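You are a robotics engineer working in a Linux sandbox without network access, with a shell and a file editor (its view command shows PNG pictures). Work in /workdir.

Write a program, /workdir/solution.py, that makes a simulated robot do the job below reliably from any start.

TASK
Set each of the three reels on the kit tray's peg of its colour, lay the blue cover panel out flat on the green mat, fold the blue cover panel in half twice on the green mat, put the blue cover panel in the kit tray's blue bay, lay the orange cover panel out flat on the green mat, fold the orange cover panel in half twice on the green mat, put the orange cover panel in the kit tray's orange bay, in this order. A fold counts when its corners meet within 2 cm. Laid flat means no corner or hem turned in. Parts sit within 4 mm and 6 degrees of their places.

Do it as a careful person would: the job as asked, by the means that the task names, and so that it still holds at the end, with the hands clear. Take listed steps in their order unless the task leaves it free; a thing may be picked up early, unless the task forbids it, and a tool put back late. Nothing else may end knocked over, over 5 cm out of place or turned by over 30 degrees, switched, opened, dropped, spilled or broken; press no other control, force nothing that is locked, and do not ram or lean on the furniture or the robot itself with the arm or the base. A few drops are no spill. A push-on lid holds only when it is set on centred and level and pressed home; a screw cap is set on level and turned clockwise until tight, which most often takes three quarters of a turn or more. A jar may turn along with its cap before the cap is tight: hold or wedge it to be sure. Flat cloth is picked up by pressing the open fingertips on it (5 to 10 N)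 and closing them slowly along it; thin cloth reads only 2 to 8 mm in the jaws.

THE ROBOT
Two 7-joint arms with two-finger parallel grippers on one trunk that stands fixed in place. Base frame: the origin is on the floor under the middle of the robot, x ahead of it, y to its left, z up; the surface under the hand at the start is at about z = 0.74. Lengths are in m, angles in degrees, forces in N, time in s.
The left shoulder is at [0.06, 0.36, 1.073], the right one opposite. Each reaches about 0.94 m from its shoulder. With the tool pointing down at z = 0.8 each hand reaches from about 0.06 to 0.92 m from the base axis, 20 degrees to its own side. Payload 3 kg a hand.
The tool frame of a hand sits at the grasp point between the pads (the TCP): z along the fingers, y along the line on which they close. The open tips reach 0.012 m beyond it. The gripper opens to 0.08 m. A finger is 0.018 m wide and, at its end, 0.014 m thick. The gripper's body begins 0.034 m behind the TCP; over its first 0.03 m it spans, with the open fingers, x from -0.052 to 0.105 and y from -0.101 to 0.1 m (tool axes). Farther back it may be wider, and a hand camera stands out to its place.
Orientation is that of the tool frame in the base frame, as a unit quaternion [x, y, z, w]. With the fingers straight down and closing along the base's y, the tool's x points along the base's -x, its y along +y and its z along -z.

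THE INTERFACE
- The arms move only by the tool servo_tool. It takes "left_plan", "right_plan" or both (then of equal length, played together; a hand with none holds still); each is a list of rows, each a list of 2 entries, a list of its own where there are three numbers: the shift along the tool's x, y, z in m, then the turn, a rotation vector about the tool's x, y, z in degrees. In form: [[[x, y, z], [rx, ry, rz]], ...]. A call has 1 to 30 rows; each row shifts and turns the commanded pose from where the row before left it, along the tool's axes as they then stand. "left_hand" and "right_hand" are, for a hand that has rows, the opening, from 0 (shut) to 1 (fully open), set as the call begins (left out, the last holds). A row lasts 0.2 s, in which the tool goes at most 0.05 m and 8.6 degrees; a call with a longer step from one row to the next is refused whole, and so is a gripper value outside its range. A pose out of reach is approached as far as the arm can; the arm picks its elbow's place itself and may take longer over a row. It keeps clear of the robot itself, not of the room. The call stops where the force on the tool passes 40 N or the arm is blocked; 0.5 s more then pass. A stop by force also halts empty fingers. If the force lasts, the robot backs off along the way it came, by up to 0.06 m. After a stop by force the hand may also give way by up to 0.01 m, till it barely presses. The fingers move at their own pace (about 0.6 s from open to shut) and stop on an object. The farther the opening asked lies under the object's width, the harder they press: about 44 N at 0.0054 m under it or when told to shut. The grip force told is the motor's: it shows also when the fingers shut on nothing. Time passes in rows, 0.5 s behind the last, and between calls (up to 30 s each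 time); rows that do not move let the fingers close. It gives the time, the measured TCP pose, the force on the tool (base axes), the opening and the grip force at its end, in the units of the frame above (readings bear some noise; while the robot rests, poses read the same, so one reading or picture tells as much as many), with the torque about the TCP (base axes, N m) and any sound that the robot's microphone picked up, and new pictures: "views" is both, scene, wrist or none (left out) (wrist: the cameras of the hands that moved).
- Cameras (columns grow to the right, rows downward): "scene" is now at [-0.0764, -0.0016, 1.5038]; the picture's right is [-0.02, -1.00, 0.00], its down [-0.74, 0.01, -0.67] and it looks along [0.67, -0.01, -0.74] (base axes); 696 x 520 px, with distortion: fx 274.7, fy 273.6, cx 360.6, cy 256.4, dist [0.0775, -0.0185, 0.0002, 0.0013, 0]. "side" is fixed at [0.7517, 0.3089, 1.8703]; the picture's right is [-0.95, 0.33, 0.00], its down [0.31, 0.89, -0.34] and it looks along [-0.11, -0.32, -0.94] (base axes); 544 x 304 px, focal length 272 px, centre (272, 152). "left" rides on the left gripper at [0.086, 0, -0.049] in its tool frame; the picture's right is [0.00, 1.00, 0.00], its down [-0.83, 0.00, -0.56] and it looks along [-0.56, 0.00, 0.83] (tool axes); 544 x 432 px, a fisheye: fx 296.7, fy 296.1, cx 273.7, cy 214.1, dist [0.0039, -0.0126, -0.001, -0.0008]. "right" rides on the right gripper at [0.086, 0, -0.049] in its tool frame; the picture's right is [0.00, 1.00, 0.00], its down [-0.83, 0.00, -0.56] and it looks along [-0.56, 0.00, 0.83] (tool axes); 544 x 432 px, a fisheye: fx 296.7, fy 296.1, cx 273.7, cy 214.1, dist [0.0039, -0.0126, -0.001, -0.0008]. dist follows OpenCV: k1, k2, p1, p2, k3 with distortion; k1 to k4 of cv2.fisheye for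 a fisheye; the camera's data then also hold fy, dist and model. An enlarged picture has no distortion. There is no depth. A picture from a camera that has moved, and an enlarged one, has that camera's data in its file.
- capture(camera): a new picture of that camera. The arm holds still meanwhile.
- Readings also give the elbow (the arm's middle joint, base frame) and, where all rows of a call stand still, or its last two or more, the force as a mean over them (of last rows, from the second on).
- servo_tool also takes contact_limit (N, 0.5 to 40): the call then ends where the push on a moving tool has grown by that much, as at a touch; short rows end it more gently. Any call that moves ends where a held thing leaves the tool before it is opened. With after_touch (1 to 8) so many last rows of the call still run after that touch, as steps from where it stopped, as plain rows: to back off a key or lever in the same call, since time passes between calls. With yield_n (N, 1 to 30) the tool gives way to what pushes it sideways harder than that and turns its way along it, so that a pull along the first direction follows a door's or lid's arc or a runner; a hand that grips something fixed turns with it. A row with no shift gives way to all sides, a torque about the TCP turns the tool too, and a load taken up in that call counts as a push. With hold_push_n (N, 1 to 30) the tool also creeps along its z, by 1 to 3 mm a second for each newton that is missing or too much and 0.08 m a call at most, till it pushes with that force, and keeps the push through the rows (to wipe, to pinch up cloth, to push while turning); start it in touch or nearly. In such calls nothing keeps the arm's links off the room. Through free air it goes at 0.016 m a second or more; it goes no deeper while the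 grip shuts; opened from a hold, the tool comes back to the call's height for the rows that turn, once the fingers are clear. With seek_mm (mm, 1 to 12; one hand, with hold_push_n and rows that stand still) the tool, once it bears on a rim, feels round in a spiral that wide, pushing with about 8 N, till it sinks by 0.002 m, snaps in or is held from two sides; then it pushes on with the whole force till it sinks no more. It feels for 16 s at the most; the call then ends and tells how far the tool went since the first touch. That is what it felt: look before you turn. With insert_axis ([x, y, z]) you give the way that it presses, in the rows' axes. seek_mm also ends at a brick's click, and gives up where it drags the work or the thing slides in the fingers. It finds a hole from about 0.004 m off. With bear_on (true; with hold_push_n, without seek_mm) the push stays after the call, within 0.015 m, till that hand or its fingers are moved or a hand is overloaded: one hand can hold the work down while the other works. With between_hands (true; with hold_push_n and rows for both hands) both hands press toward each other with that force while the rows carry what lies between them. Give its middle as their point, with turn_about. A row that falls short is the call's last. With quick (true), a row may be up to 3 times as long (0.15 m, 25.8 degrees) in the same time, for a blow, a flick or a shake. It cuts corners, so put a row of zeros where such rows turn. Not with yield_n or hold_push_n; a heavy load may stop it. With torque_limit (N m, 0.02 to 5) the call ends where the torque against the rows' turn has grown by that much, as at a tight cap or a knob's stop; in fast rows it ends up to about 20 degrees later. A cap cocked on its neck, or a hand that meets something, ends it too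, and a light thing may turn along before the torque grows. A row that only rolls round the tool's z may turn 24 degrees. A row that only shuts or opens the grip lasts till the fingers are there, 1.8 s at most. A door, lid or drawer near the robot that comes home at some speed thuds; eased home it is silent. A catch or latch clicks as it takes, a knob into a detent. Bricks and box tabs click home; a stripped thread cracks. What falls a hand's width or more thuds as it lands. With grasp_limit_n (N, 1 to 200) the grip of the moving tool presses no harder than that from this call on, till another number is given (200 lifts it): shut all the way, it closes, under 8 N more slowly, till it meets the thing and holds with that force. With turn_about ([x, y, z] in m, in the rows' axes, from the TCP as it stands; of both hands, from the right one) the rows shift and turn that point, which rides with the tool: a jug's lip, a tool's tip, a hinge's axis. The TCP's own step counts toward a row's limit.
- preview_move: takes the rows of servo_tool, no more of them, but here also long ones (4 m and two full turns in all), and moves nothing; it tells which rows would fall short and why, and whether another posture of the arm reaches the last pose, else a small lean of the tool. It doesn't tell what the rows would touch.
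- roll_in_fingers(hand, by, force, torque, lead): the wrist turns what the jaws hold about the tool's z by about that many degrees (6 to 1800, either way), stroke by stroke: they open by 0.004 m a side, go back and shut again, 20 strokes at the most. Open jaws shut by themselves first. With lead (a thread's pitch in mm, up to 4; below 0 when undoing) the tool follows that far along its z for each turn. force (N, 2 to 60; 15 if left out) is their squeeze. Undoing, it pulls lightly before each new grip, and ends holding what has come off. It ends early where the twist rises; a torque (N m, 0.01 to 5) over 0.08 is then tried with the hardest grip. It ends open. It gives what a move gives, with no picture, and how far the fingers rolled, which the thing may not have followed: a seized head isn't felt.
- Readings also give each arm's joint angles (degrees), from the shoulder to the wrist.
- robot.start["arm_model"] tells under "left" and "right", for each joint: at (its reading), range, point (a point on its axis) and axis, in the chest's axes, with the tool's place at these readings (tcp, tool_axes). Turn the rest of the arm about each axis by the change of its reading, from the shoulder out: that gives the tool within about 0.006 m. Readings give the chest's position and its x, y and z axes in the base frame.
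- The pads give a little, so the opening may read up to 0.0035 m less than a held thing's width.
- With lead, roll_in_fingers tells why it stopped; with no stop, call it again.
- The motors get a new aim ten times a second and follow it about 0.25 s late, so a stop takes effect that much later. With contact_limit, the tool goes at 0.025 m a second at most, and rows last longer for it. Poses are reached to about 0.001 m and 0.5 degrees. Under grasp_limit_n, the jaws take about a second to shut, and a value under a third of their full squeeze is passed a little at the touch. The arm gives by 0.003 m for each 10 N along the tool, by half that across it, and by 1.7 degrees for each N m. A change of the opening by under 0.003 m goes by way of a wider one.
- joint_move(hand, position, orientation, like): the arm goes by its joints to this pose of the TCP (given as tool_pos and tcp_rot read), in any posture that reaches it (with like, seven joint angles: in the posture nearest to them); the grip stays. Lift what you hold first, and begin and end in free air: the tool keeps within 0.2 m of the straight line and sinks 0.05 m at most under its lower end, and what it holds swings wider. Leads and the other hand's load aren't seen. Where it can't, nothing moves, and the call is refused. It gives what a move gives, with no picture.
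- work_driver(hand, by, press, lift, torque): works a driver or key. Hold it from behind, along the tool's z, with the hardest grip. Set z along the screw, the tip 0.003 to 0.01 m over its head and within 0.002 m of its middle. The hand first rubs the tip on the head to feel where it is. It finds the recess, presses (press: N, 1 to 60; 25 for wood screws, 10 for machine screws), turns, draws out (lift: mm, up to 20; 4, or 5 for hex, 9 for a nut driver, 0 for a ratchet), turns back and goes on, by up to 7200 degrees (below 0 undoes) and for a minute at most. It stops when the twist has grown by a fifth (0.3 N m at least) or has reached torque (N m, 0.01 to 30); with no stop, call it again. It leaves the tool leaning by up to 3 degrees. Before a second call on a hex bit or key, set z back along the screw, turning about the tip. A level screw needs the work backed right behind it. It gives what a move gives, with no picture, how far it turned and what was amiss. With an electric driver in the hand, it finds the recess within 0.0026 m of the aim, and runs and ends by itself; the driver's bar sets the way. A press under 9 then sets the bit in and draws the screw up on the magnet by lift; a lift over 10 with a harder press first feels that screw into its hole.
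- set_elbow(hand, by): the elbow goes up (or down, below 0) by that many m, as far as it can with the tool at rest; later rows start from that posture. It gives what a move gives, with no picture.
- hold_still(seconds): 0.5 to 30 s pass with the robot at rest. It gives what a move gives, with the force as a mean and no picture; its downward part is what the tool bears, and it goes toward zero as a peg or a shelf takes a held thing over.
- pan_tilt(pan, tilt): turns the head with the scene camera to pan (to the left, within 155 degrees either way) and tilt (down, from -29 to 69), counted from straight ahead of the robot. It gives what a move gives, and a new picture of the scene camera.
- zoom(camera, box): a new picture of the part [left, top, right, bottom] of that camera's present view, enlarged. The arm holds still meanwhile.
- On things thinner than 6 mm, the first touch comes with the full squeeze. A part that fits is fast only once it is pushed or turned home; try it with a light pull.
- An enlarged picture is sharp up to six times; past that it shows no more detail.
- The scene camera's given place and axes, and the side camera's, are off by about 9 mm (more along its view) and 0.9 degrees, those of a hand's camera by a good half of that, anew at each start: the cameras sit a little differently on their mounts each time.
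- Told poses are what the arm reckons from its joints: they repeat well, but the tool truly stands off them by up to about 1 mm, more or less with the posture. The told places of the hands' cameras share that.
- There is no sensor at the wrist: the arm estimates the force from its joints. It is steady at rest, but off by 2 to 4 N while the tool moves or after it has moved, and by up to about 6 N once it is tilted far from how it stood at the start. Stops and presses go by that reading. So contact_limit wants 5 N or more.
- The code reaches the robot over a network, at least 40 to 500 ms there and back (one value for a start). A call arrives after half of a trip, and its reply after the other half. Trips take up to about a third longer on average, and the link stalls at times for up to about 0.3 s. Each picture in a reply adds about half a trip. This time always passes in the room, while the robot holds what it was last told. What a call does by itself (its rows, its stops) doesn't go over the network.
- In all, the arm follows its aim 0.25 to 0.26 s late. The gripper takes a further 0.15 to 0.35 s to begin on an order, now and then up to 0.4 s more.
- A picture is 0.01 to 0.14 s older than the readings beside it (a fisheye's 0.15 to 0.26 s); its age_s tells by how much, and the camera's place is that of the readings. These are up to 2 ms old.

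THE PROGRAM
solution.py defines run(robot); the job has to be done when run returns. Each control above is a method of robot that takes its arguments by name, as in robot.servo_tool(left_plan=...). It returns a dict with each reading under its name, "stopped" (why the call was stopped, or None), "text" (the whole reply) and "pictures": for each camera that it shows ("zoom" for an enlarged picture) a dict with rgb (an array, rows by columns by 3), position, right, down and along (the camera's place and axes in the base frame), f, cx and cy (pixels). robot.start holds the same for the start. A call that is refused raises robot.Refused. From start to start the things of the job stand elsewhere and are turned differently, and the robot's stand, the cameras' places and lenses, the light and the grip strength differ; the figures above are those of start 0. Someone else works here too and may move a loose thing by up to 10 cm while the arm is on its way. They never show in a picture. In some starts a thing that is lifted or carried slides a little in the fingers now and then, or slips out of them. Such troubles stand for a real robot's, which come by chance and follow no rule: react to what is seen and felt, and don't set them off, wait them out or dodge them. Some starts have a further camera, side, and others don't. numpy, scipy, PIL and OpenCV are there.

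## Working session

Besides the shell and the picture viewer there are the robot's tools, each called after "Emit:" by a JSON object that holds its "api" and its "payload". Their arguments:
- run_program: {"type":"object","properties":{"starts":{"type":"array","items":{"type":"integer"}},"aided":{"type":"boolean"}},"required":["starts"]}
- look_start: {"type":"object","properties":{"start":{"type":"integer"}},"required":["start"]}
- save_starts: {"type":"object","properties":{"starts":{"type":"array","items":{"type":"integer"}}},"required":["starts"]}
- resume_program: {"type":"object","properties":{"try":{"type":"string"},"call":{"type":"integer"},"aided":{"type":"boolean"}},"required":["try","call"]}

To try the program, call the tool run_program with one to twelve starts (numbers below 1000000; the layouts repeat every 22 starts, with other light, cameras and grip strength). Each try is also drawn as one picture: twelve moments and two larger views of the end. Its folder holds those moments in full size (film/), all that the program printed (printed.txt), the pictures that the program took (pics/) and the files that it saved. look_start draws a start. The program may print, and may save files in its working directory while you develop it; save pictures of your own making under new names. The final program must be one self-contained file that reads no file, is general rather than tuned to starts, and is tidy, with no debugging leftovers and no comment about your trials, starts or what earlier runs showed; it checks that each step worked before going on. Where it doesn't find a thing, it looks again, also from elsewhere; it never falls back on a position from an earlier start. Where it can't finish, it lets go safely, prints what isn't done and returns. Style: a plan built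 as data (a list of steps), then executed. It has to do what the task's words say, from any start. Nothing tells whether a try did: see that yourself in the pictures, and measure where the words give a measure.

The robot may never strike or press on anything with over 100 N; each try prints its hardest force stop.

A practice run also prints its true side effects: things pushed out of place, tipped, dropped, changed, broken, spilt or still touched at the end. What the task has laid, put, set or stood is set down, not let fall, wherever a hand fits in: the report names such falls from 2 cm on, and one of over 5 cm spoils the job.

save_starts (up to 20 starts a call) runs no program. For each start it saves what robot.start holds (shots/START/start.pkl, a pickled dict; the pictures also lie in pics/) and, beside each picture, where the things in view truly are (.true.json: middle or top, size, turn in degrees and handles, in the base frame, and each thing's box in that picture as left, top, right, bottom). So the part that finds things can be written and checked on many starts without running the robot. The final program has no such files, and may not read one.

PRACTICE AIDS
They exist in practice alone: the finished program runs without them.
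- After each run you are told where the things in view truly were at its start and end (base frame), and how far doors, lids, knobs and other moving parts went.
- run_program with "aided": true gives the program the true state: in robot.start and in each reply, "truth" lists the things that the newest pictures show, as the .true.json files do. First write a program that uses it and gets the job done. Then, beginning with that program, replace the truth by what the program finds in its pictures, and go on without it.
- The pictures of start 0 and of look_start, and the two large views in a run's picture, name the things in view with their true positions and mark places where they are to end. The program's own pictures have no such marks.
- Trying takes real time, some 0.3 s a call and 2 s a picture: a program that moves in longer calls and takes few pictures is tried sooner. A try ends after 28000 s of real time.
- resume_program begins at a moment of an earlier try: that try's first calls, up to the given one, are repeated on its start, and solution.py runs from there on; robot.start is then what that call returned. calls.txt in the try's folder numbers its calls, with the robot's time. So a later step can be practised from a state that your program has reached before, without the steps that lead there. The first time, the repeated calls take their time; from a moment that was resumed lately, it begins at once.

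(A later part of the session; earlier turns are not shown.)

```bash
cd /workdir; cat src/g_cloth.py src/z_plan.py
```

```text
def see_panel(bench, colour, whole_table=True, hint=0.0):
    """The panel's outline by the head camera: anywhere left of the tray, or more exactly on the mat."""
    low, high = (bench.mat - (0.25, 0.24), bench.table[1]) if whole_table else (bench.mat - 0.22, bench.mat + 0.22)
    sheet = find_sheet(bench.eyes.head(low, high), colour, low, high, hint)
    if sheet is None:
        raise Trouble(f'the {colour} panel is not to be seen')
    return sheet


def see_from_above(bench, colour, xy, hint):
    """The outline of a folded panel, free of the error that its thickness causes in a slanting view."""
    yaw = wrap(hint + 90, easy_yaw('right', xy), 180)
    xy = SHOULDER['right'] + unit(xy - SHOULDER['right']) * min(reach('right', xy), 0.7)
    sheet = find_sheet(bench.eyes.above('right', xy, 0.28, yaw), colour, xy - 0.24, xy + 0.24, hint, MAT_Z + 0.003)
    if sheet is None:
        raise Trouble(f'the {colour} panel is not to be seen')
    return sheet


def sink(arms, depths, rows):
    arms.play({hand: np.linspace(arms.at(hand), raised(arms.at(hand), -depth), rows + 1) for hand, depth in depths.items()}, rest=2)


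def press(arms, touches, jaws, force):
    """Sets the open fingertips down in the poses where they just touch, and loads them with that force."""
    arms.move({hand: [raised(q, 0.05), raised(q, 0.02)] for hand, q in touches.items()}, jaws=jaws)
    if 'left' in touches and reach('left', touches['left']) < 0.57 and arms.state['left_elbow'][2] > 1.28:
        arms.call('set_elbow', hand='left', by=1.25 - arms.state['left_elbow'][2])  # so that the fingers slide without chatter
    arms.move({hand: [raised(q, 0.007), raised(q, 0.002)] for hand, q in touches.items()})
    sink(arms, {hand: arms.at(hand)[2] - q[2] + force * GIVE for hand, q in touches.items()}, 5)
    for _ in range(2):
        if any(abs(arms.push(hand) - force) > 2.8 for hand in touches):
            sink(arms, {hand: np.clip((force - arms.push(hand)) * GIVE, -0.001, 0.002) for hand in touches}, 2)


def slide(bench, sheet, goal, turn, beyond=0.0):
    """Presses two fingertips on a flat panel, as far ahead as can be, and draws it along. Tells whether there was a way."""
    arms, shift, things = bench.arms, goal - sheet.middle, bench.obstacles()
    ahead = heading(shift)
    follow = lambda xy: np.array([sheet.middle + s * shift + turned(xy - sheet.middle, s * turn) for s in np.linspace(0, 1, 9)])
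    options = []
    for x, y, yaw in itertools.product(np.arange(-0.15, 0.151, 0.01), np.arange(-0.15, 0.151, 0.01), (0, 90)):
        spot = sheet.middle + turned((x, y), sheet.yaw)
        off = turned(spot - sheet.middle, -ahead) - (min(0.17, 2 * length(shift)), 0)
        options.append((length(off * (1, 2)) + 0.03 * abs(towards(sheet.yaw + yaw + 90) @ towards(ahead)), spot, sheet.yaw + yaw))
    best = (np.inf, None, None)
    for cost, spot, yaw in sorted(options, key=lambda option: option[0]):
        if cost > best[0]:
            break
        tips = [spot + side * 0.047 * towards(yaw + 90) for side in (1, -1)]
        tracks = np.concatenate([follow(tip) for tip in tips])
        level = bench.on_mat(tracks)
        if (level.min() < 0.011 and level.max() > -0.011 or tracks[:, 0].min() < max(beyond, bench.table[0, 0] + 0.02)
                or min(map(sheet.inside, tips)) < 0.015):
            continue
        for hand, half in itertools.product(HANDS, (0, 180)):
            way = [pose(xy, bench.floor(tips[0]) + TIP + LAYER, yaw + half + turn * i / 8) for i, xy in enumerate(follow(spot))]
            reaches = [reach(hand, q) for q in way]
            outward = level.min() > 0 and reaches[-1] > reaches[0]
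            extra = max(0, 0.56 - min(reaches)) * (3 if outward else 0.3) + twist(hand, way[4]) / 1e4
            if (cost + extra < best[0] and max(reaches) < REACH and max(twist(hand, q) for q in way) < 140
                    and min(clearance(q, things) for q in way) > 0.008):
                best = cost + extra, hand, way
    _, hand, way = best
    if hand is None:
        return False
    arms.alone(hand, pose(way[0], 0.86, way[0][3]), jaws=0.08)
    press(arms, {hand: way[0]}, 0.08, 6)
    arms.glide({hand: [pose(way[-1], arms.at(hand)[2], way[-1][3])]}, step=0.012, turn=3, hold_push_n=7)
    arms.park([hand])
    return True


def bring(bench, sheet, goal, beyond=0.0):
    """Slides the panel to that place, square to the mat, or as much of the way as the hands can."""
    turn = wrap(-sheet.yaw + 90 * (sheet.size[0] > sheet.size[1]), 0, 180)
    if not any(slide(bench, sheet, sheet.middle + share * (goal - sheet.middle), share * turn, beyond) for share in (1, 0.7, 0.4)):
        raise Trouble('there is no way to slide the panel')


def lay_flat(bench, colour):
    """Draws the panel from its place on the table onto the mat, till it lies there open and square."""
    arms, mat = bench.arms, bench.mat
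    arms.park()
    for _ in range(3 * (colour == 'blue')):
        other = see_panel(bench, 'orange')
        if (other.rim - mat)[:, 0].min() > 0.115 and bench.on_mat(other.rim).max() < 0.01:
            break
        bring(bench, other, mat + (0.28, 0.385), beyond=mat[0] + 0.10)
    for _ in range(8):
        sheet = see_panel(bench, colour)
        x, y = sheet.middle - mat
        if bench.on_mat(sheet.rim).min() > 0.004 and abs(sheet.yaw) < 4:
            sheet = see_panel(bench, colour, whole_table=False)
            if not sheet.is_flat():
                raise Trouble(f'the {colour} panel does not lie open')
            return sheet
        if abs(x) < 0.05 and y < 0.335:
            bring(bench, sheet, mat)
        elif x > 0.05:
            bring(bench, sheet, mat + (0, y))
        else:
            bring(bench, sheet, mat + (-0.015, min(y, 0.315)))
    raise Trouble(f'the {colour} panel does not come onto the mat')


def pinch(bench, touches, jaws=0.055, force=8):
    """Gathers a pleat of one layer between the fingertips."""
    arms = bench.arms
    press(arms, touches, jaws, force)
    bench.picked.update(touches)
    arms.wait(touches, 1, jaws=0, grasp_limit_n=1.5 * force)
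    arms.wait(touches, 2, jaws=0, grasp_limit_n=200)
    if not all(0.0008 < arms.width(hand) < 0.016 for hand in touches):
        raise Trouble('the fingers did not get hold of the cloth')


def scoop(bench, edge, inward, yaw, depth, roll):
    """Pins all layers that far within an edge with one finger while the other slides under them from outside."""
    arms, jaws = bench.arms, depth + 0.009
    side = np.sign(towards(yaw + 90) @ towards(inward))
    z = MAT_Z + TIP + (jaws / 2 + 0.007) * math.sin(math.radians(roll))
    at = lambda gap: pose(edge + (depth - gap / 2) * towards(inward), z, yaw, 0, -side * roll)
    arms.alone('right', pose(at(jaws), 0.86, yaw), jaws=jaws)
    press(arms, {'right': at(jaws)}, jaws, 8)
    bench.picked['right'] = at(0)
    gaps = np.linspace(jaws, 0, round(jaws / 0.009) + 1)
    for before, gap in zip(gaps[:-1], gaps[1:]):
        if arms.play({'right': [at(before), at(gap)]}, rest=1, jaws=gap, grasp_limit_n=200) and gap > 0:
            sink(arms, {'right': 0.002}, 3)
    arms.wait(['right'], 2, jaws=0)
    if not 0.0008 < arms.width('right') < 0.012:
        raise Trouble('the fingers did not get hold of the cloth')


def fold_once(bench, sheet):
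    """Lifts the panel by both ends of its middle line and lays it down doubled, the crease to the right."""
    arms = bench.arms
    near, far = (sheet.edge(sheet.middle + shift * towards(sheet.yaw + 90), sheet.yaw + way) - INSET * towards(sheet.yaw + way)
                 for way, shift in zip((180, 0), AIM))
    middle, half, line = (near + far) / 2, length(far - near) / 2, heading(far - near)
    far_hand = 'right' if reach('right', bench.mat + (half, 0.14)) < REACH + 0.01 else 'left'

    def hands(xy, z, yaw=0.0, spread=0.0):
        ends = {hand: yaw + 180 * (hand != far_hand) for hand in HANDS}
        return {hand: pose(xy + (half + spread) * towards(way), z, way + 180, -8) for hand, way in ends.items()}

    def both(*stages, **options):
        arms.move({hand: [stage[hand] for stage in stages] for hand in HANDS}, **options)

    aside = 90 if far_hand == 'right' else -90
    arms.travel(hands(middle, 0.98, -aside * 0.55, 0.10), jaws=0.055)
    both(hands(middle, 0.87, line - aside * 0.2, 0.02))
    pinch(bench, hands(middle, MAT_Z + TIP + LAYER + 0.0011, line))
    end = bench.mat + (0.003, -0.06)
    both(hands(middle, 0.80, line), *(hands(end + (0, y), z) for y, z in
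                                      ((0.07, 0.915), (0.21, 0.92), (0.17, 0.885), (0.04, 0.78), (0, 0.765))), step=0.025)
    bench.let_go(HANDS, jaws=0.06)
    both(hands(end, 0.98, -aside * 0.55, 0.10))
    arms.park()


def fold_again(bench, colour, sheet):
    """Hangs the doubled panel by its near edge, lays the lower half down and brings that edge back onto its end."""
    arms = bench.arms
    edge = sheet.edge(sheet.corners[3] + turned((0.05, -ALONG), sheet.yaw), sheet.yaw + 180)
    hold = turned(edge - sheet.corners[3], -sheet.yaw) + (DEPTH, 0)
    scoop(bench, edge, sheet.yaw, sheet.yaw + 90, DEPTH, 1.7)
    at = lambda start, x, z: pose(start + x * towards(SLANT), MAT_Z + 0.012 + z, SLANT + 90)
    start = bench.mat + (0, 0.03) - 0.06 * towards(SLANT)
    arms.go('right', raised(arms.at('right'), 0.06, 0.01 * towards(sheet.yaw)),
            *(at(start, x, z) for x, z in ((-0.03, 0.2), (-0.06, 0.26), (-0.02, 0.215), (0.07, 0.17), (0.19, 0.075))), step=0.025)
    lower = see_panel(bench, colour, whole_table=False, hint=SLANT)
    goal = lower.corners[3] + turned(hold + BIAS, SLANT)
    arms.go('right', *(at(goal, x, z) for x, z in ((0.092, 0.10), (0.047, 0.07), (0.012, 0.025), (0, 0.012))), step=0.025)
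    arms.go('right', at(goal, -0.028, 0.012), step=0.01, jaws=0.06)
    bench.picked.clear()
    arms.lift(['right'], 0.86)
    return goal + 0.02 * towards(SLANT)


def fold_twice(bench, colour):
    sheet = lay_flat(bench, colour)
    fold_once(bench, sheet)
    sheet = see_from_above(bench, colour, bench.mat + (0, 0.02), 0)
    if not 0.45 < sheet.area / PANEL.prod() < 0.6:
        raise Trouble('the first fold is poor')
    middle = fold_again(bench, colour, sheet)
    bench.packet = see_from_above(bench, colour, middle, SLANT)


def stow(bench, colour):
    """Takes the folded panel by its last crease and trails it into its bay, from the pegs outward."""
    arms, packet, depth = bench.arms, bench.packet, 0.04
    bench.overview()
    end, out = bay_grip(bench.tray, colour)
    edge = packet.edge(packet.middle, packet.yaw)
    quarter = min((90, -90), key=lambda q: max(twist('right', pose(edge, 0, packet.yaw + q)), twist('right', pose(end, 0, out + q))))
    scoop(bench, edge, packet.yaw + 180, packet.yaw + quarter, depth, 2.4)
    hanging, held = 0.137 - depth, arms.at('right')
    at = lambda back, up: pose(end - back * hanging * towards(out), BAY_Z + bench.rise(bench.tray) + 0.02 + up * hanging, out + quarter)
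    high = 0.84 + hanging
    arms.go('right', pose(held[:2] - 0.02 * towards(packet.yaw), 0.80, held[3]), pose(held[:2] - 0.07 * towards(packet.yaw), high, held[3]),
            pose(at(0.95, 0), high, out + quarter), step=0.025)
    arms.go('right', at(0.95, 1.26), at(0.65, 0.69), at(0.12, 0.17), at(0, 0), step=0.02)
    arms.go('right', raised(at(0, 0), 0, 0.018 * towards(out)), step=0.01, jaws=0.045)
    bench.picked.clear()
    arms.lift(['right'], 0.86)
    bench.packet = see_from_above(bench, colour, bench.tray.place((0, BAY_AT[colour])), out)


def make_plan():
    """The job as a list of steps: what is to be done, by which function, with which arguments."""
    plan = [('find the mat', Bench.find_mat, ())]
    plan += [(f'set reel {number} of {len(REELS)} on its peg', set_reel, ()) for number in range(1, len(REELS) + 1)]
    plan += [('make room on the mat', clear_mat, ())]
    for colour in ('blue', 'orange'):
        plan += [(f'lay the {colour} panel out flat on the mat', lay_flat, (colour,)),
                 (f'fold the {colour} panel in half twice', fold_twice, (colour,)),
                 (f'put the {colour} panel in its bay', stow, (colour,))]
    return plan + [('put the tray back', return_tray, ())]


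def carry_out(bench, name, action, arguments, attempts=4):
    for _ in range(attempts):
        try:
            action(bench, *arguments)
            return True
        except Trouble as trouble:
            print(f'{name}: {trouble}')
            bench.recover()
    return False


def run(robot):
    bench = Bench(robot)
    plan = make_plan()
    for number, step in enumerate(plan):
        if not carry_out(bench, *step):
            print('Not done:', '; '.join(name for name, _, _ in plan[number:]))
            break
    else:
        print('The job is done.')
    carry_out(bench, 'clear the hands', lambda b: b.arms.park(), (), 2)
```

```bash
cd /workdir; cat dev/hook.py dev/x1.py dev/x3.py dev/rb.sh dev/mkres.py dev/build.sh
```

```text
# ---------------- dev hook ----------------
import pickle as _pk, sys as _sys, time as _time
TR={}; LOG=[]; DEV=dict(n=0,t0=_time.time(),bench=None,f=open('trace.txt','w'))
def trace(*a): print(f"[{DEV['n']} t{DEV['bench'].arms.state['time_s']:.0f} w{_time.time()-DEV['t0']:.0f}]",*a,file=DEV['f'],flush=True)
def mm(v): return ','.join(f'{x*1000:.0f}' for x in np.ravel(v))
_call=Arms.call
def _call2(self,control,**k):
    r=_call(self,control,**k); DEV['n']+=1
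    for t in r.get('truth') or []: TR[t['name']]=t
    who=[f.f_code.co_name for f,_ in __import__('traceback').walk_stack(_sys._getframe())]
    who=[w for w in who if w not in('wrapped','call','play','glide','move','go','wait','_call2','camera','head','above','<lambda>','<genexpr>')][:3]
    if r.get('stopped') and 'feel' not in who: trace('STOP',who[0],r['stopped'][11:80],hands())
    elif 'short' in r.get('text','') : trace('SHORT',who[0],r['text'][max(0,r['text'].index('short')-80):][:200].replace(chr(10),' '))
    if 'hold_push_n' in k and 'slide' in who: trace('slid',hands())
    if control in('capture','zoom'):
        p=dict(list(r['pictures'].values())[0]); f=f"my_{DEV['n']:03d}_{who[0]}.png"; cv2.imwrite(f,p.pop('rgb')[...,::-1]); b=DEV['bench']
        LOG.append(dict(n=DEV['n'],tag=who,file=f,cam=k['camera'],pic=p,truth=r.get('truth'),errors=b.eyes.errors,mat=b.mat,state={k:v for k,v in self.state.items() if k.endswith(('_pos','_rot','_width'))}))
        _pk.dump(LOG,open('log.pkl','wb'))
    return r
Arms.call=_call2
_init=Bench.__init__
def _init2(self,robot): _init(self,robot); DEV['bench']=self
Bench.__init__=_init2
def own(colour):
    t=TR.get(colour+' cover panel'); return (np.array(t['own_corners']),t) if t else (None,None)
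def state(colour,yaw=0):
    C,t=own(colour)
    if C is None: return ''
    b=DEV['bench']; D=np.linalg.norm(C[:,None]-C[None],axis=2); top=f"top{t['top_z']*1000-742:.0f}"
    if D.max()<0.09:
        m=C.mean(0); return f"Q MAX {D.max()*1000:.0f} "+' '.join(mm([*turned(c[:2]-m[:2],-yaw),c[2]-0.742]) for c in C)+' '+top
    if D[0,1]<0.07 and D[2,3]<0.07:
        if colour=='orange': C=C[[2,3,0,1]]
        u=heading(C[2]-C[1]); return f"H near {mm(turned((C[0]-C[1])[:2],-u))} far {mm(turned((C[3]-C[2])[:2],-u))} ang {u:.1f} {top}"
    return f"F open {t['lies_open']} "+' '.join(mm(c-[*b.mat,0.742]) for c in C)+f" {top}"
def after(name,fn,owner=None):
    old=getattr(owner,name) if owner else globals()[name]
    def wrapped(*a,**k):
        try: r=old(*a,**k)
        except Trouble as e: trace(name,'TROUBLE',e,hands()); raise
        fn(r,*a,**k); return r
    setattr(owner,name,wrapped) if owner else globals().__setitem__(name,wrapped)
def sh(s): b=DEV['bench']; return f"@{mm(s.middle-b.mat)} yaw {s.yaw:.1f} size {mm(s.size)} area {s.area/PANEL.prod():.3f}"
def hands(): a=DEV['bench'].arms; return ' '.join(f"{h[0]}:{mm(a.at(h)[:3]-[*DEV['bench'].mat,.742])} y{a.at(h)[3]:.0f} r{reach(h,a.at(h)):.2f} F{a.push(h):.0f} w{a.width(h)*1000:.1f}" for h in HANDS if a.at(h)[2]<0.9)
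after('see_panel',lambda r,b,c,*a,**k: trace('see',c,sh(r),'diag',mm(np.linalg.norm(r.corners[:2]-r.corners[2:],axis=1)),'|',state(c)))
def _above(r,b,c,xy,hint):
    trace('above',c,sh(r),'|',state(c,hint)); s=state(c,hint)
    if s: print(c[0],s)
after('see_from_above',_above)
after('press',lambda r,*a,**k: trace('press',hands()))
after('pinch',lambda r,*a,**k: trace('pinch',hands()))
after('scoop',lambda r,*a,**k: trace('scoop',hands()))
after('slide',lambda r,b,s,g,t,*a,**k: trace('slide',r,'to',mm(g-b.mat),f'{t:.0f}'))
after('take_reel',lambda r,b,h,c,g: trace('take',c,hands()))
after('mount_reel',lambda r,b,c: trace('mounted',c))
after('shift_tray',lambda r,b,g: trace('tray',mm(b.tray.middle-b.mat),f'{b.tray.yaw:.0f} goal',mm(g.middle-b.mat),f'{g.yaw:.0f}',TR.get('kit tray')))
after('carry_out',lambda r,b,name,*a: trace('==',name,r))


VAR = {0.6659: 0, 0.6409: 1, 0.5927: 2, 0.5776: 3, 0.5211: 4, 0.5643: 5, 0.5245: 6, 0.6151: 7, 0.6556: 8, 0.5004: 9, 0.5286: 10, 0.554: 11}
def mom(arms,h): return attitude(arms.at(h)).inv().apply(arms.state[h+'_moment'])[0]
def tip_height(pitch): a=math.radians(abs(pitch)); return TIP*math.cos(a)+0.009*math.sin(a)
def press(arms, touches, jaws, force):
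    arms.move({hand: [raised(q, 0.05), raised(q, 0.02)] for hand, q in touches.items()}, jaws=jaws)
    if 'left' in touches and reach('left', touches['left']) < 0.57 and arms.state['left_elbow'][2] > 1.28:
        arms.call('set_elbow', hand='left', by=1.25 - arms.state['left_elbow'][2])
    arms.move({hand: [raised(q, 0.007), raised(q, 0.002)] for hand, q in touches.items()})
    m0={h:(mom(arms,h),arms.push(h)) for h in touches}
    sink(arms, {hand: arms.at(hand)[2] - q[2] + force * GIVE for hand, q in touches.items()}, 5)
    for _ in range(2):
        if any(abs(arms.push(hand) - force) > 2.8 for hand in touches):
            sink(arms, {hand: np.clip((force - arms.push(hand)) * GIVE, -0.001, 0.002) for hand in touches}, 2)
    trace('press',hands(),' '.join(f'M{h[0]} {m0[h][0]:.2f}>{mom(arms,h):.2f} F0 {m0[h][1]:.1f} roll {arms.at(h)[5]:.2f}' for h in touches))
def peek(bench,tag,colour='blue',yaw=0,cam=None,at=None):
    if cam: bench.eyes.camera(cam)
    else: c=bench.mat if at is None else at; bench.eyes.head(c-0.2,c+0.2)
    s=state(colour,yaw); trace(tag,s); print(tag,s)
def scoop2(bench, edges, inward, depth, roll):
    arms, jaws = bench.arms, depth + 0.009
    def at(gap):
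        return {hand: pose(xy + (depth - gap / 2) * towards(inward), MAT_Z + tip_height(pitch) + (jaws / 2 + 0.007) * math.sin(math.radians(roll)),
                           yaw, pitch, -np.sign(towards(yaw + 90) @ towards(inward)) * roll) for hand, (xy, yaw, pitch) in edges.items()}
    if len(edges)==1: arms.park([h for h in HANDS if h not in edges])
    arms.travel({hand: raised(q, 0.11, -0.05*(len(edges)-1)*towards(q[3])) for hand, q in at(jaws).items()}, jaws=jaws)
    press(arms, at(jaws), jaws, 8)
    bench.picked.update(at(0))
    gaps = np.linspace(jaws, 0, round(jaws / 0.009) + 1)
    for before, gap in zip(gaps[:-1], gaps[1:]):
        if arms.play({hand: [at(before)[hand], at(gap)[hand]] for hand in edges}, rest=1, jaws=gap, grasp_limit_n=200) and gap > 0:
            sink(arms, {hand: np.clip((8 - arms.push(hand)) * GIVE, 0, 0.002) for hand in edges}, 3)
    arms.wait(edges, 2, jaws=0)
    trace('scoop',hands()); print('scoop',*(f'{arms.width(h)*1000:.1f}' for h in edges))
    if not all(0.0008 < arms.width(h) < 0.012 for h in edges):
        raise Trouble('the fingers did not get hold of the cloth')
def iron(bench, a, b, layers, spots, force=14):
    arms=bench.arms; yaw=wrap(heading(b-a)+90, easy_yaw('right',a),180); z=MAT_Z+TIP+layers*LAYER
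    arms.alone('right', pose(a+(b-a)*0.5+spots[0]*unit(b-a),0.86,yaw), jaws=0.08)
    for s in spots:
        q=pose((a+b)/2+s*unit(b-a),z,yaw)
        arms.glide({'right':[raised(q,0.022),raised(q,0.022),raised(q,0.008),raised(q,0.003),q,raised(q,-force*GIVE)]},rest=2)
        trace('pat',hands())
        arms.glide({'right':[raised(q,0.022)]})
def zigzag(bench, colour, sheet, two=True, depth=0.046, inside=0.020):
    arms=bench.arms; u=towards(sheet.yaw); n=towards(sheet.yaw+90); corner=sheet.corners[2]
    gap=0.131
    lead='left' if two else 'right'
    e={lead:(sheet.edge(corner-0.05*u-inside*n,sheet.yaw), sheet.yaw-90*SIDE[lead], 0)}
    if two: e['right']=(e['left'][0]-gap*n, sheet.yaw+90, -18)
    scoop2(bench,e,sheet.yaw+180,depth,1.7)
    for h in e: bench.eyes.camera(h)
    C,_=own(colour); trace('gripped',*(mm([*turned(c[:2]-arms.at(lead)[:2],-sheet.yaw),c[2]-.742]) for c in C))
    hold=turned(e[lead][0]-corner,-sheet.yaw)-(depth,0)
    def both(xy,path,**k):
        arms.move({h:[pose(xy+(-x,0)-(0,gap*(two and h=='right')),MAT_Z+0.012+z,-90*SIDE[h],e[h][2]) for x,z in path] for h in e},**k)
    here=arms.at(lead)[:2]; start=np.array([bench.mat[0]+0.075,here[1]])
    both(here,[(0.01,0.06)],step=0.025)
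    both(start,[(-0.03,0.2),(-0.06,0.26)],step=0.025,rest=2); bench.eyes.camera(lead)
    C,_=own(colour); trace('hang',*(mm([*(c[:2]-arms.at(lead)[:2]),c[2]-arms.at(lead)[2]]) for c in C))
    both(start,[(-0.02,0.215),(0.07,0.17),(0.19,0.075),(0.13,0.10)],step=0.025); bench.eyes.camera(lead)
    C,_=own(colour); trace('flipped',*(mm([*(c[:2]-start),c[2]-.742]) for c in C))
    K=C[np.argsort(C[:,2])[:2],:2].mean(0); goal=K+hold
    both(goal,[(0.092,0.10),(0.047,0.07),(0.012,0.025),(0,0.012)],step=0.025); bench.eyes.camera(lead)
    C,_=own(colour); trace('placed',*(mm([*(c[:2]-K),c[2]-.742]) for c in C))
    both(goal,[(-0.028,0.012)],step=0.01,jaws=0.06)
    bench.picked.clear(); arms.lift(e,0.86)
    return K-(0.07,0.085)
def stow2(bench, colour, packet, depth=0.04, lean=30):
    arms=bench.arms; bench.overview()
    end, out = bay_grip(bench.tray, colour); way=packet.yaw+180
    edge = packet.edge(packet.middle, way)
    quarter = min((90, -90), key=lambda q: max(twist('right', pose(edge, 0, way + q)), twist('right', pose(end, 0, out + q))))
    scoop2(bench, {'right':(edge, way+quarter, 0)}, way + 180, depth, 2.4)
    peek(bench,' held',colour,0,'right')
    F, held = 0.137 - depth, arms.at('right'); sg=np.sign(quarter)
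    at = lambda back, up, roll=0: pose(end - back * towards(out), BAY_Z + bench.rise(bench.tray) + 0.02 + up, out + quarter, 0, -sg*roll)
    high = 0.84 + F
    arms.go('right', pose(held[:2] - 0.01 * towards(way), 0.80, held[3]), pose(held[:2] - 0.06 * towards(way), high, held[3]), step=0.025)
    peek(bench,' hang',colour,0)
    arms.go('right', at(0.06,high-0.764,lean), step=0.025)
    trace('lean',attitude(arms.at('right')).apply((0,0,1))[:2]@towards(out))
    arms.go('right', at(0.065,0.09,lean), step=0.02); peek(bench,' over',colour,out,at=end)
    arms.go('right', at(0.03,0.055,lean), at(0.008,0.022,lean/2), at(0, 0), step=0.015); peek(bench,' down',colour,out,'right')
    arms.go('right', raised(at(0, 0), 0, 0.018 * towards(out)), step=0.01, jaws=0.045)
    bench.picked.clear()
    arms.lift(['right'], 0.86)
    see_from_above(bench, colour, bench.tray.place((0, BAY_AT[colour])), out)
def run1(robot):
    global INSET,AIM
    V=VAR.get(robot.start['left_tool_pos'][0],0); print('variant',V)
    INSET,AIM=0.0175,([-0.001,0.0015][V%2],0.002)
    bench=Bench(robot)
    for step in make_plan()[:4]: carry_out(bench,*step)
    try:
        sheet=lay_flat(bench,'blue'); fold_once(bench,sheet)
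        sheet=see_from_above(bench,'blue',bench.mat+(0,0.02),0)
        if V>=4:
            n=towards(sheet.yaw+90); r=sheet.edge(sheet.middle,sheet.yaw-90)+0.011*n; u=towards(sheet.yaw)
            iron(bench,r-0.14*u,r+0.14*u,2,(-0.085,-0.054,-0.023,0.023,0.054,0.085))
            sheet=see_from_above(bench,'blue',bench.mat+(0,0.02),0)
        mid=zigzag(bench,'blue',sheet,two=V<9,inside=0.02 if V<9 else 0.06)
        packet=see_from_above(bench,'blue',mid,0)
        stow2(bench,'blue',packet,lean=[0,30,30][V%3])
    except Trouble as t: print('TROUBLE',t)


def finger(edge, inward, yaw, pitch, u, h, lean, gap, floor=MAT_Z):
    """pose that puts the outer finger's tip u within the edge and h above the floor"""
    side=np.sign(towards(yaw+90)@towards(inward)); q=pose(edge+u*towards(inward),floor+h+tip_height(pitch)-TIP,yaw,pitch,-side*lean)
    q[:3]+=attitude(q).apply((0,side*gap/2,-TIP)); return q
def rel(colour,o,yaw):
    C,t=own(colour); return ' '.join(mm([*turned(c[:2]-o[:2],-yaw),c[2]-.742]) for c in C)
def peel(bench,hand,edge,inward,yaw,path,tag):
    arms=bench.arms; f=lambda u,h,l,g: finger(edge,inward,yaw,0,u/1000,h/1000,l,g/1000)
    u,h,l,g=path[0]
    arms.alone(hand,raised(f(*path[0]),0.11),jaws=g/1000)
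    press(arms,{hand:f(*path[0])},g/1000,4); dz=arms.at(hand)[2]-f(*path[0])[2]; trace('dz',mm([dz]))
    for u,h,l,g in path[1:]:
        s=arms.glide({hand:[raised(f(u,h,l,g),dz*(h==0))]},step=0.004,turn=4,jaws=g/1000,rest=1)
        bench.eyes.camera(hand); print(tag,(u,h,l,g),rel('blue',edge,inward),f'F{arms.push(hand):.0f}',s or '')
def run(robot):
    bench=resumed(robot); arms=bench.arms; colour='blue'
    sheet=see_from_above(bench,colour,bench.mat+(0,0.02),0); u=towards(sheet.yaw); n=towards(sheet.yaw+90)
    e=sheet.edge(sheet.corners[2]-0.05*u-0.022*n,sheet.yaw)
    for i,path in enumerate(MODE):
        peel(bench,'left',e,sheet.yaw+180,sheet.yaw-90,path,'ABCD'[i])
        arms.go('left',raised(arms.at('left'),0.02,0.05*u),jaws=0.07)
        arms.go('left',pose(arms.at('left'),0.85,-90))
        sheet=find_sheet(bench.eyes.camera('left'),colour,bench.mat-.22,bench.mat+.22); print(state(colour))
        C,_=own(colour); e=C[2,:2]-0.022*n+0.002*u
#!/bin/bash
# rb.sh "MODE python literal" files...
cd /workdir; echo "MODE=$1" > dev/mode.py; shift; dev/build.sh dev/hook.py dev/quick.py dev/res.py dev/mode.py "$@"
# mkres.py run : writes dev/res.py with the calibration of that run
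import pickle,sys,numpy as np
L=pickle.load(open(f'/workdir/runs/{sys.argv[1]}/log.pkl','rb'))[-1]
open('/workdir/dev/res.py','w').write(f'''

def resumed(robot,mounted=True):
    robot.start.setdefault('pictures',{{}}); robot.start['pictures']['scene']=robot.capture(camera='scene')['pictures']['scene']
    b=Bench(robot); b.mat=np.array({L['mat'].tolist()}); b.table=b.mat+TABLE_FROM_MAT; b.arms.middle=b.mat[1]
    b.eyes.errors={{k:np.array(v) for k,v in {({k:v.tolist() for k,v in L['errors'].items()})}.items()}}
    b.arms.call('capture',camera='scene')
    t=TR['kit tray']; o=np.array(TR["kit tray's orange bay"]['top'][:2]); c=np.array(t['centre'][:2]); b.tray=Tray(c,heading(o-c)-90)
    if mounted: b.mounted=set(REELS)
    return b
''')
#!/bin/bash
# build.sh [extra dev files...]   (none: the final program)
cd /workdir; cat src/[a-z]_*.py "$@" > solution.py; python3 -m py_compile solution.py && python3 -m pyflakes solution.py 2>/dev/null | head; wc -l solution.py
```

```bash
cd /workdir; cat src/c_find.py src/e_reels.py src/f_tray.py; cat dev/quick.py; ls runs | tail -30; ls runs/051*
```

```text
class Tray:
    """The tray's pose. Its x runs along the pegs, its y from the blue bay to the orange one."""

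    def __init__(self, middle, yaw):
        self.middle, self.yaw = np.asarray(middle, float), yaw

    def place(self, points):
        return self.middle + turned(points, self.yaw)

    def local(self, xy):
        return turned(np.asarray(xy) - self.middle, -self.yaw)

    def peg(self, colour):
        return self.place((PEG_AT[colour], 0))

    def corners(self):
        return self.place(TRAY_HALF * SQUARE)

    def walls(self):
        corners = self.corners()
        return np.concatenate([np.linspace(a, b, 20, endpoint=False) for a, b in zip(corners, np.roll(corners, 1, 0))])

    def apart(self, other):
        return np.linalg.norm(self.corners() - other.corners(), axis=1).max()

    def gap(self, xy):
        """How far outside the tray's walls a point is."""
        return (np.abs(self.local(xy)) - TRAY_HALF).max(-1)


def bay_marks(view, low, high, rise, grain):
    """The thin blue and orange lines that a view shows, as masks of a chart of the bays' floor."""
    chart = Chart(view, low, high, BAY_Z + rise, grain)
    masks = {colour: chart.mask(colour) for colour in BAY_AT}
    return chart, {colour: mask & ~cv2.dilate(chart.opened(mask, 0.016), chart.disc(0.008)) for colour, mask in masks.items()}


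def search_tray(view, low, high):
    """A rough pose: where the two coloured frames on the bays' floor match best."""
    chart, masks = bay_marks(view, low, high, 0, 0.002)
    masks = {colour: cv2.resize(mask.astype(np.float32), None, fx=1 / 3, fy=1 / 3, interpolation=cv2.INTER_AREA)
             for colour, mask in masks.items()}
    best = (-1, None)
    for yaw in range(0, 360, 3):
        match = 0
        for colour, mask in masks.items():
            frame = np.zeros((81, 81), np.float32)
            corners = turned(BAY_MARK_HALF * SQUARE + (0, BAY_AT[colour]), yaw) / 0.006 + 40
            cv2.polylines(frame, [np.int32(np.round(corners))], True, 1)
            match = match + np.sqrt(np.abs(cv2.filter2D(mask, -1, cv2.blur(frame, (2, 2)), borderType=cv2.BORDER_CONSTANT)))
        _, most, _, spot = cv2.minMaxLoc(match)
        if most > best[0]:
            best = most, Tray(chart.low + 0.006 * np.array(spot), yaw)
    return best[1]


def fit_tray(view, near, rise):
    """The exact pose close to a rough one, or None if the frames are not there."""
    chart, masks = bay_marks(view, near.middle - 0.24, near.middle + 0.24, rise, 0.001)
    xy = np.concatenate([chart.xy[mask > 0][::5] for mask in masks.values()])
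    bays = np.concatenate([np.tile((0, BAY_AT[colour]), (len(chart.xy[mask > 0][::5]), 1)) for colour, mask in masks.items()])
    beyond = lambda guess: np.abs(Tray(guess[:2], guess[2]).local(xy) - bays) - BAY_MARK_HALF
    guess = np.array([*near.middle, near.yaw])
    for band in (0.02, 0.008, 0.005):
        close = np.abs(beyond(guess).max(1)) < band
        sides = beyond(guess)[close].argmax(1)
        if min(np.sum(sides == 0), np.sum(sides == 1)) < 120:
            return None
        guess = least_squares(lambda g: beyond(g)[close].max(1), guess, loss='soft_l1', f_scale=0.003, x_scale=[1, 1, 400]).x
    off = np.abs(beyond(guess).max(1))
    return Tray(guess[:2], guess[2]) if np.sum(off < 0.005) > 0.85 * np.sum(off < 0.015) else None


def reel_shows(view, colour, xy, foot):
    """Whether an upright reel's white top and, unless seen from right above, its coloured side are at that place."""
    radius, height = REELS[colour]
    top = view.colours(at_height(xy + ring(0.66 * radius, 24)[None], foot + height))
    white = top.min(-1)
    if white.min() < 0.55 * np.percentile(top.max(-1), 75) or white.min() < 45:
        return False
    sight = view.place - (*xy, foot + height)
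    if np.hypot(*sight[:2]) < 0.55 * sight[2]:
        return True
    facing = xy + np.array([0.92 * radius * towards(heading(sight) + a) for a in (-25, 0, 25)])
    side = view.colours(np.stack([at_height(facing, foot + share * height) for share in (0.3, 0.45, 0.6)]))
    return tinted(side, colour).mean() > 0.65


def find_reel(view, colour, low, high, foot):
    """The middle of an upright reel, by the dark bore in its white top, or None."""
    chart = Chart(view, np.asarray(low) - 0.02, np.asarray(high) + 0.02, foot + REELS[colour][1], 0.001)
    white = cv2.GaussianBlur(chart.rgb.min(-1), (0, 0), 1.5)
    around = np.min([np.roll(white, np.int32(np.round(step)), (0, 1)) for step in ring(11)], 0)
    depth = ((around - white) / (around + 20))[20:-20, 20:-20]
    peaks = np.argwhere((depth > 0.2) & (depth == cv2.dilate(depth, chart.disc(0.02))))
    for row, column in sorted(peaks + 20, key=lambda p: -depth[p[0] - 20, p[1] - 20]):
        patch = np.s_[row - 9:row + 10, column - 9:column + 10]
        dark = np.clip(0.7 * around[row, column] + 0.3 * white[row, column] - white[patch], 0, None) * chart.disc(0.018)
        xy = np.average(chart.xy[patch].reshape(-1, 2), 0, np.minimum(dark, 0.5 * dark.max()).ravel())
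        if reel_shows(view, colour, xy, foot):
            return xy
    return None


class Sheet:
    """The outline of a panel, flat or folded, taken as a four-cornered thing turned about as hinted."""

    def __init__(self, rim, hint=0.0):
        self.rim = rim
        self.area = cv2.contourArea(np.float32(rim))
        yaw = wrap(cv2.minAreaRect(np.float32(rim))[2], hint, 90)
        self.corners = rim[np.argmax(turned(rim, -yaw) @ SQUARE.T, 0)]
        self.middle = self.corners.mean(0)
        self.yaw = heading(self.corners[[1, 2]].sum(0) - self.corners[[0, 3]].sum(0))
        self.size = np.ptp(self.local(rim), axis=0)

    def local(self, xy):
        return turned(np.asarray(xy) - self.middle, -self.yaw)

    def inside(self, xy):
        """How far within the outline a point is."""
        return cv2.pointPolygonTest(np.float32(self.rim), tuple(map(float, xy)), True)

    def edge(self, start, direction):
        """Where a line from a point within leaves the outline."""
        local = turned(self.rim - start, -direction)
        return start + local[np.abs(local[:, 1]) < 0.004, 0].max() * towards(direction)

    def is_flat(self):
        """Spread to its full size, with all four corners out."""
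        diagonals = np.linalg.norm(self.corners[:2] - self.corners[2:], axis=1)
        return (self.area > 0.965 * PANEL.prod() and diagonals.sum() > 2 * length(PANEL) - 0.014
                and self.size.prod() < 1.2 * PANEL.prod())


def find_sheet(view, colour, low, high, hint=0.0, z=MAT_Z + LAYER):
    """The largest patch of that colour, or None if it is too small to be a panel."""
    chart = Chart(view, low, high, z, 0.001)
    mask = chart.closed(chart.mask(colour), 0.004)
    rims = chart.outlines(mask & cv2.dilate(chart.opened(mask, 0.014), chart.disc(0.010)))
    return Sheet(rims[0], hint) if rims and cv2.contourArea(np.float32(rims[0])) > 0.008 else None


def spot_reels(bench):
    """Looks the table over for the reels that are not on their pegs yet."""
    view = bench.overview()
    bench.reels = {}
    for colour in REELS.keys() - bench.mounted:
        xy = find_reel(view, colour, *bench.table, TABLE_Z + 0.001)
        if xy is not None:
            bench.reels[colour] = xy


def grip_depth(colour):
    return 0.16 * REELS[colour][1]


def take_reel(bench, hand, colour, grip):
    """Hovers, finds the reel anew with the hand's camera and shuts the jaws round its top."""
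    arms, (radius, height) = bench.arms, REELS[colour]
    back = -attitude(grip).apply((0, 0, 1))[:2]
    arms.alone(hand, raised(grip, 0.105, 0.08 * back), jaws=0.08)
    xy = find_reel(bench.eyes.camera(hand), colour, grip[:2] - 0.025, grip[:2] + 0.025, bench.floor(grip))
    if xy is None:
        raise Trouble(f'the {colour} reel is no longer where it was')
    grip = pose(xy, *grip[2:])
    arms.go(hand, raised(grip, 0.032, 0.02 * back))
    if arms.feel(hand, grip):
        raise Trouble(f'the hand met something on its way to the {colour} reel')
    arms.wait([hand], 3, jaws=0, grasp_limit_n=200)
    if abs(arms.width(hand) - 2 * radius) > 0.005:
        raise Trouble(f'the jaws missed the {colour} reel')
    bench.picked[hand] = arms.at(hand)
    return arms.at(hand)


def free_spot(bench, colour, fits):
    """A place for a reel, clear of everything else, near where it is now and within the right hand's easy reach."""
    view = bench.eyes.head(*bench.table)
    chart = Chart(view, *bench.table, MAT_Z, 0.01)
    cloth = cv2.dilate(chart.opened(chart.mask('blue') | chart.mask('orange'), 0.08), chart.disc(0.10))
    things = bench.obstacles(without=colour)[:, :2]
    spots = chart.xy[6:-6, 6:-6][cloth[6:-6, 6:-6] == 0]
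    for xy in sorted(spots, key=lambda xy: length(xy - bench.reels[colour]) + 10 * max(0, reach('right', xy) - REACH + 0.02)):
        if (0.4 < reach('right', xy) < reach('right', bench.reels[colour]) - 0.02 and abs(bench.on_mat(xy)) > 0.032
                and bench.tray.gap(xy) > 0 and np.linalg.norm(things - xy, axis=1).min() > 0.07 and fits(xy)):
            return xy
    raise Trouble('there is no free place on the table')


def fetch_reel(bench, colour):
    """Brings a far reel nearer, with the fingers stretched out toward it."""
    arms, xy, height = bench.arms, bench.reels[colour], REELS[colour][1]
    hand = 'right' if reach('right', xy) < max(0.86, reach('left', xy)) else 'left'
    out = heading(xy - SHOULDER[hand])
    pitch = float(np.interp(reach(hand, xy), [REACH, 0.83, 0.87], [10, 25, 38]))
    things = bench.obstacles(without=colour)
    grip = max((pose(xy, bench.floor(xy) + height - 0.011, out + 180 + aside, pitch) for aside in (0, -12, 12, -24, 24)),
               key=lambda q: min(clearance(q, things), 0.012) - (twist(hand, q) > 150))
    spot = free_spot(bench, colour, lambda to: reach(hand, to) < max(REACH, reach(hand, xy) - 0.01)
                     and clearance(pose(to, *grip[2:]), things) > 0.008)
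    grip = take_reel(bench, hand, colour, grip)
    down = pose(spot, grip[2] + bench.floor(spot) - bench.floor(grip), *grip[3:])
    direct = all(np.linalg.norm(things[:, :2] - q[:2], axis=1).min() > 0.06 and clearance(raised(q, 0.012), things) > 0.01
                 for q in np.linspace(grip, down, 12))
    over = 0.015 if direct else 0.09
    arms.go(hand, raised(grip, over, -0.015 * towards(out)), raised(down, over), raised(down, 0.012), step=0.03)
    arms.feel(hand, raised(down, -0.001))
    bench.let_go([hand])
    bench.reels[colour] = spot


def mount_reel(bench, colour):
    """Takes an upright reel from above and lowers it over its peg."""
    arms, xy, height = bench.arms, bench.reels[colour], REELS[colour][1]
    below = height - grip_depth(colour)
    yaw = wrap(bench.tray.yaw, easy_yaw('right', bench.tray.middle), 180)
    things = bench.obstacles(without=colour)
    grip = max((pose(xy, bench.floor(xy) + below, easy_yaw('right', xy) + turn) for turn in range(-135, 136, 15)),
               key=lambda q: min(clearance(q, things), 0.02) - 1e-5 * abs(q[3] - yaw))
    grip = take_reel(bench, 'right', colour, grip)
    above = lambda gap: pose(bench.tray.peg(colour), PEG_Z + below + gap, yaw)
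    arms.go('right', pose(grip, PEG_Z + below + 0.035, grip[3]), above(0.06), step=0.035)
    if not bench.track_tray(bench.eyes.camera('right')):
        raise Trouble('the tray is no longer where it was')
    arms.go('right', above(0.018))
    seated = above(STRIP_Z - PEG_Z - 0.004)
    for spiral in (6, 10, None):
        arms.feel('right', pose(arms.at('right'), *seated[2:]))
        if arms.at('right')[2] < seated[2] + 0.024:
            break
        if not spiral:
            arms.go('right', above(0.04))
            raise Trouble(f'the {colour} reel does not go over its peg')
        arms.wait(['right'], 3, hold_push_n=8, seek_mm=spiral)
    bench.let_go(['right'], z=0.90)
    view = bench.eyes.camera('right')
    bench.track_tray(view)
    if not reel_shows(view, colour, bench.tray.peg(colour), STRIP_Z + bench.rise(bench.tray)):
        raise Trouble(f'the {colour} reel does not sit on its peg')
    bench.mounted.add(colour)
    del bench.reels[colour]


def set_reel(bench):
    """Sets the nearest of the loose reels on its peg."""
    spot_reels(bench)
    if not bench.reels:
        raise Trouble('no reel is to be seen on the table')
    colour = min(bench.reels, key=lambda c: reach('right', bench.reels[c]))
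    while reach('right', bench.reels[colour]) > REACH:
        fetch_reel(bench, colour)
    mount_reel(bench, colour)


def bay_grip(tray, colour):
    """Where the hand ends that lays a folded panel into its bay by the last crease, and the way out of the bay."""
    side = np.sign(BAY_AT[colour])
    return tray.place((0, side * 0.14)), tray.yaw + 90 * side


def tray_suits(bench, tray, margin):
    """Whether the tray, standing so, leaves the mat to the panels and the hand room at both bays."""
    walls = tray.walls()
    if (np.abs(walls - bench.mat) - PANEL / 2).max(1).min() < margin:
        return False
    for colour in BAY_AT:
        xy, out = bay_grip(tray, colour)
        hand_side = (xy + turned(0.105 * SQUARE, out))[:, 1].min()
        if not 0.3 < reach('right', xy) < REACH + 0.01 - margin / 2 or hand_side < bench.table[0, 1] - 0.01 + margin / 2:
            return False
    return True


def shift_tray(bench, goal):
    """Takes the tray by the wall that leads, lifts that side a little and draws the tray to the goal."""
    arms, start = bench.arms, bench.tray
    turn = wrap(goal.yaw - start.yaw)
    stages = [Tray(start.middle + s * (goal.middle - start.middle), start.yaw + s * turn) for s in np.linspace(0, 1, 7)]
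    holds = [((0, side * (TRAY_HALF[1] - 0.0015)), 90 * side) for side in (1, -1)]
    holds += [((side * (TRAY_HALF[0] - 0.0015), y), 90 - 90 * side) for side in (1, -1) for y in (-0.115, 0.115)]
    z = STRIP_Z - 0.003
    way = lambda spot, yaw: [pose(tray.place(spot), z, tray.yaw + yaw) for tray in stages]

    def cost(spot, out, yaw):
        poses = way(spot, yaw)
        tall = [bench.obstacles(tray=tray) for tray in stages]
        cramped = any(reach('right', q) > REACH or reach('right', q) < 0.3 or twist('right', q) > 145
                      or clearance(q, things[things[:, 2] > 0.78]) < 0.008 for q, things in zip(poses, tall))
        lead = unit(poses[-1][:2] - poses[0][:2] + 1e-6) @ unit(poses[3][:2] - stages[3].middle)
        return 10 * cramped - lead + twist('right', poses[3]) / 1000

    spot, out, yaw = min(((spot, out, out + half) for spot, out in holds for half in (90, -90)), key=lambda hold: cost(*hold))
    arms.alone('right', raised(way(spot, yaw)[0], 0.16), jaws=0.026)
    if bench.track_tray(bench.eyes.camera('right')):
        stages[0] = bench.tray
    poses = way(spot, yaw)
    outside = 0.004 * towards(start.yaw + out)
    arms.go('right', raised(poses[0], 0.025, outside))
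    if arms.feel('right', raised(poses[0], 0, outside)):
        raise Trouble("the hand met something at the tray's wall")
    arms.go('right', poses[0], rest=2, jaws=0, grasp_limit_n=200)
    if not 0.0008 < arms.width('right') < 0.007:
        raise Trouble("the jaws missed the tray's wall")
    stopped = arms.glide({'right': [raised(q, 0.007) for q in poses]}, step=0.015, turn=4)
    arms.glide({'right': [pose(arms.at('right'), z, arms.at('right')[3])]}, step=0.005)
    bench.let_go(['right'], jaws=0.016)
    bench.tray = start if stopped else goal
    bench.overview()


def clear_mat(bench):
    """If the tray is in the way, moves it by as little as will do."""
    bench.overview()
    for _ in range(3):
        if tray_suits(bench, bench.tray, 0.012):
            return
        bench.tray_home = bench.tray_home or bench.tray
        moves = itertools.product(np.arange(-0.1, 0.21, 0.02), np.arange(-0.3, 0.05, 0.01), range(-96, 97, 8))
        goals = sorted((Tray(bench.tray.middle + (x, y), bench.tray.yaw + turn) for x, y, turn in moves), key=bench.tray.apart)
        on_table = lambda tray: np.all((tray.corners() > bench.table[0] + 0.015) & (tray.corners() < bench.table[1]))
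        goal = next((tray for tray in goals if on_table(tray) and tray_suits(bench, tray, 0.035)), None)
        if goal:
            shift_tray(bench, goal)
    if not tray_suits(bench, bench.tray, 0.0):
        raise Trouble('the tray is still in the way')


def return_tray(bench):
    if bench.tray_home:
        bench.overview()
        for _ in range(3):
            if bench.tray.apart(bench.tray_home) > 0.025:
                shift_tray(bench, bench.tray_home)
        if bench.tray.apart(bench.tray_home) > 0.045:
            raise Trouble('the tray is not back in its place')
carry_out_=carry_out
def carry_out(bench,name,action,arguments,attempts=2): return carry_out_(bench,name,action,arguments,attempts if 'reel' in name else 1)
045_start0
045_start1
045_start18
045_start2
045_start3
045_start9
046_start0
046_start1
046_start10
046_start18
046_start2
046_start20
046_start3
046_start6
047_start106
047_start128
047_start150
047_start172
047_start18
047_start194
047_start216
047_start238
047_start260
047_start40
047_start62
047_start84
048_start172
049_start172
050_start172
051_start62
calls.txt
film
film.png
log.pkl
my_001_resumed.png
my_003_see_from_above.png
my_010_peel.png
my_012_peel.png
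my_014_peel.png
my_016_peel.png
my_018_peel.png
my_020_peel.png
my_023_run.png
my_030_peel.png
my_032_peel.png
my_034_peel.png
my_036_peel.png
my_038_peel.png
my_040_peel.png
my_043_run.png
pics
printed.txt
solution.py
trace.txt
```

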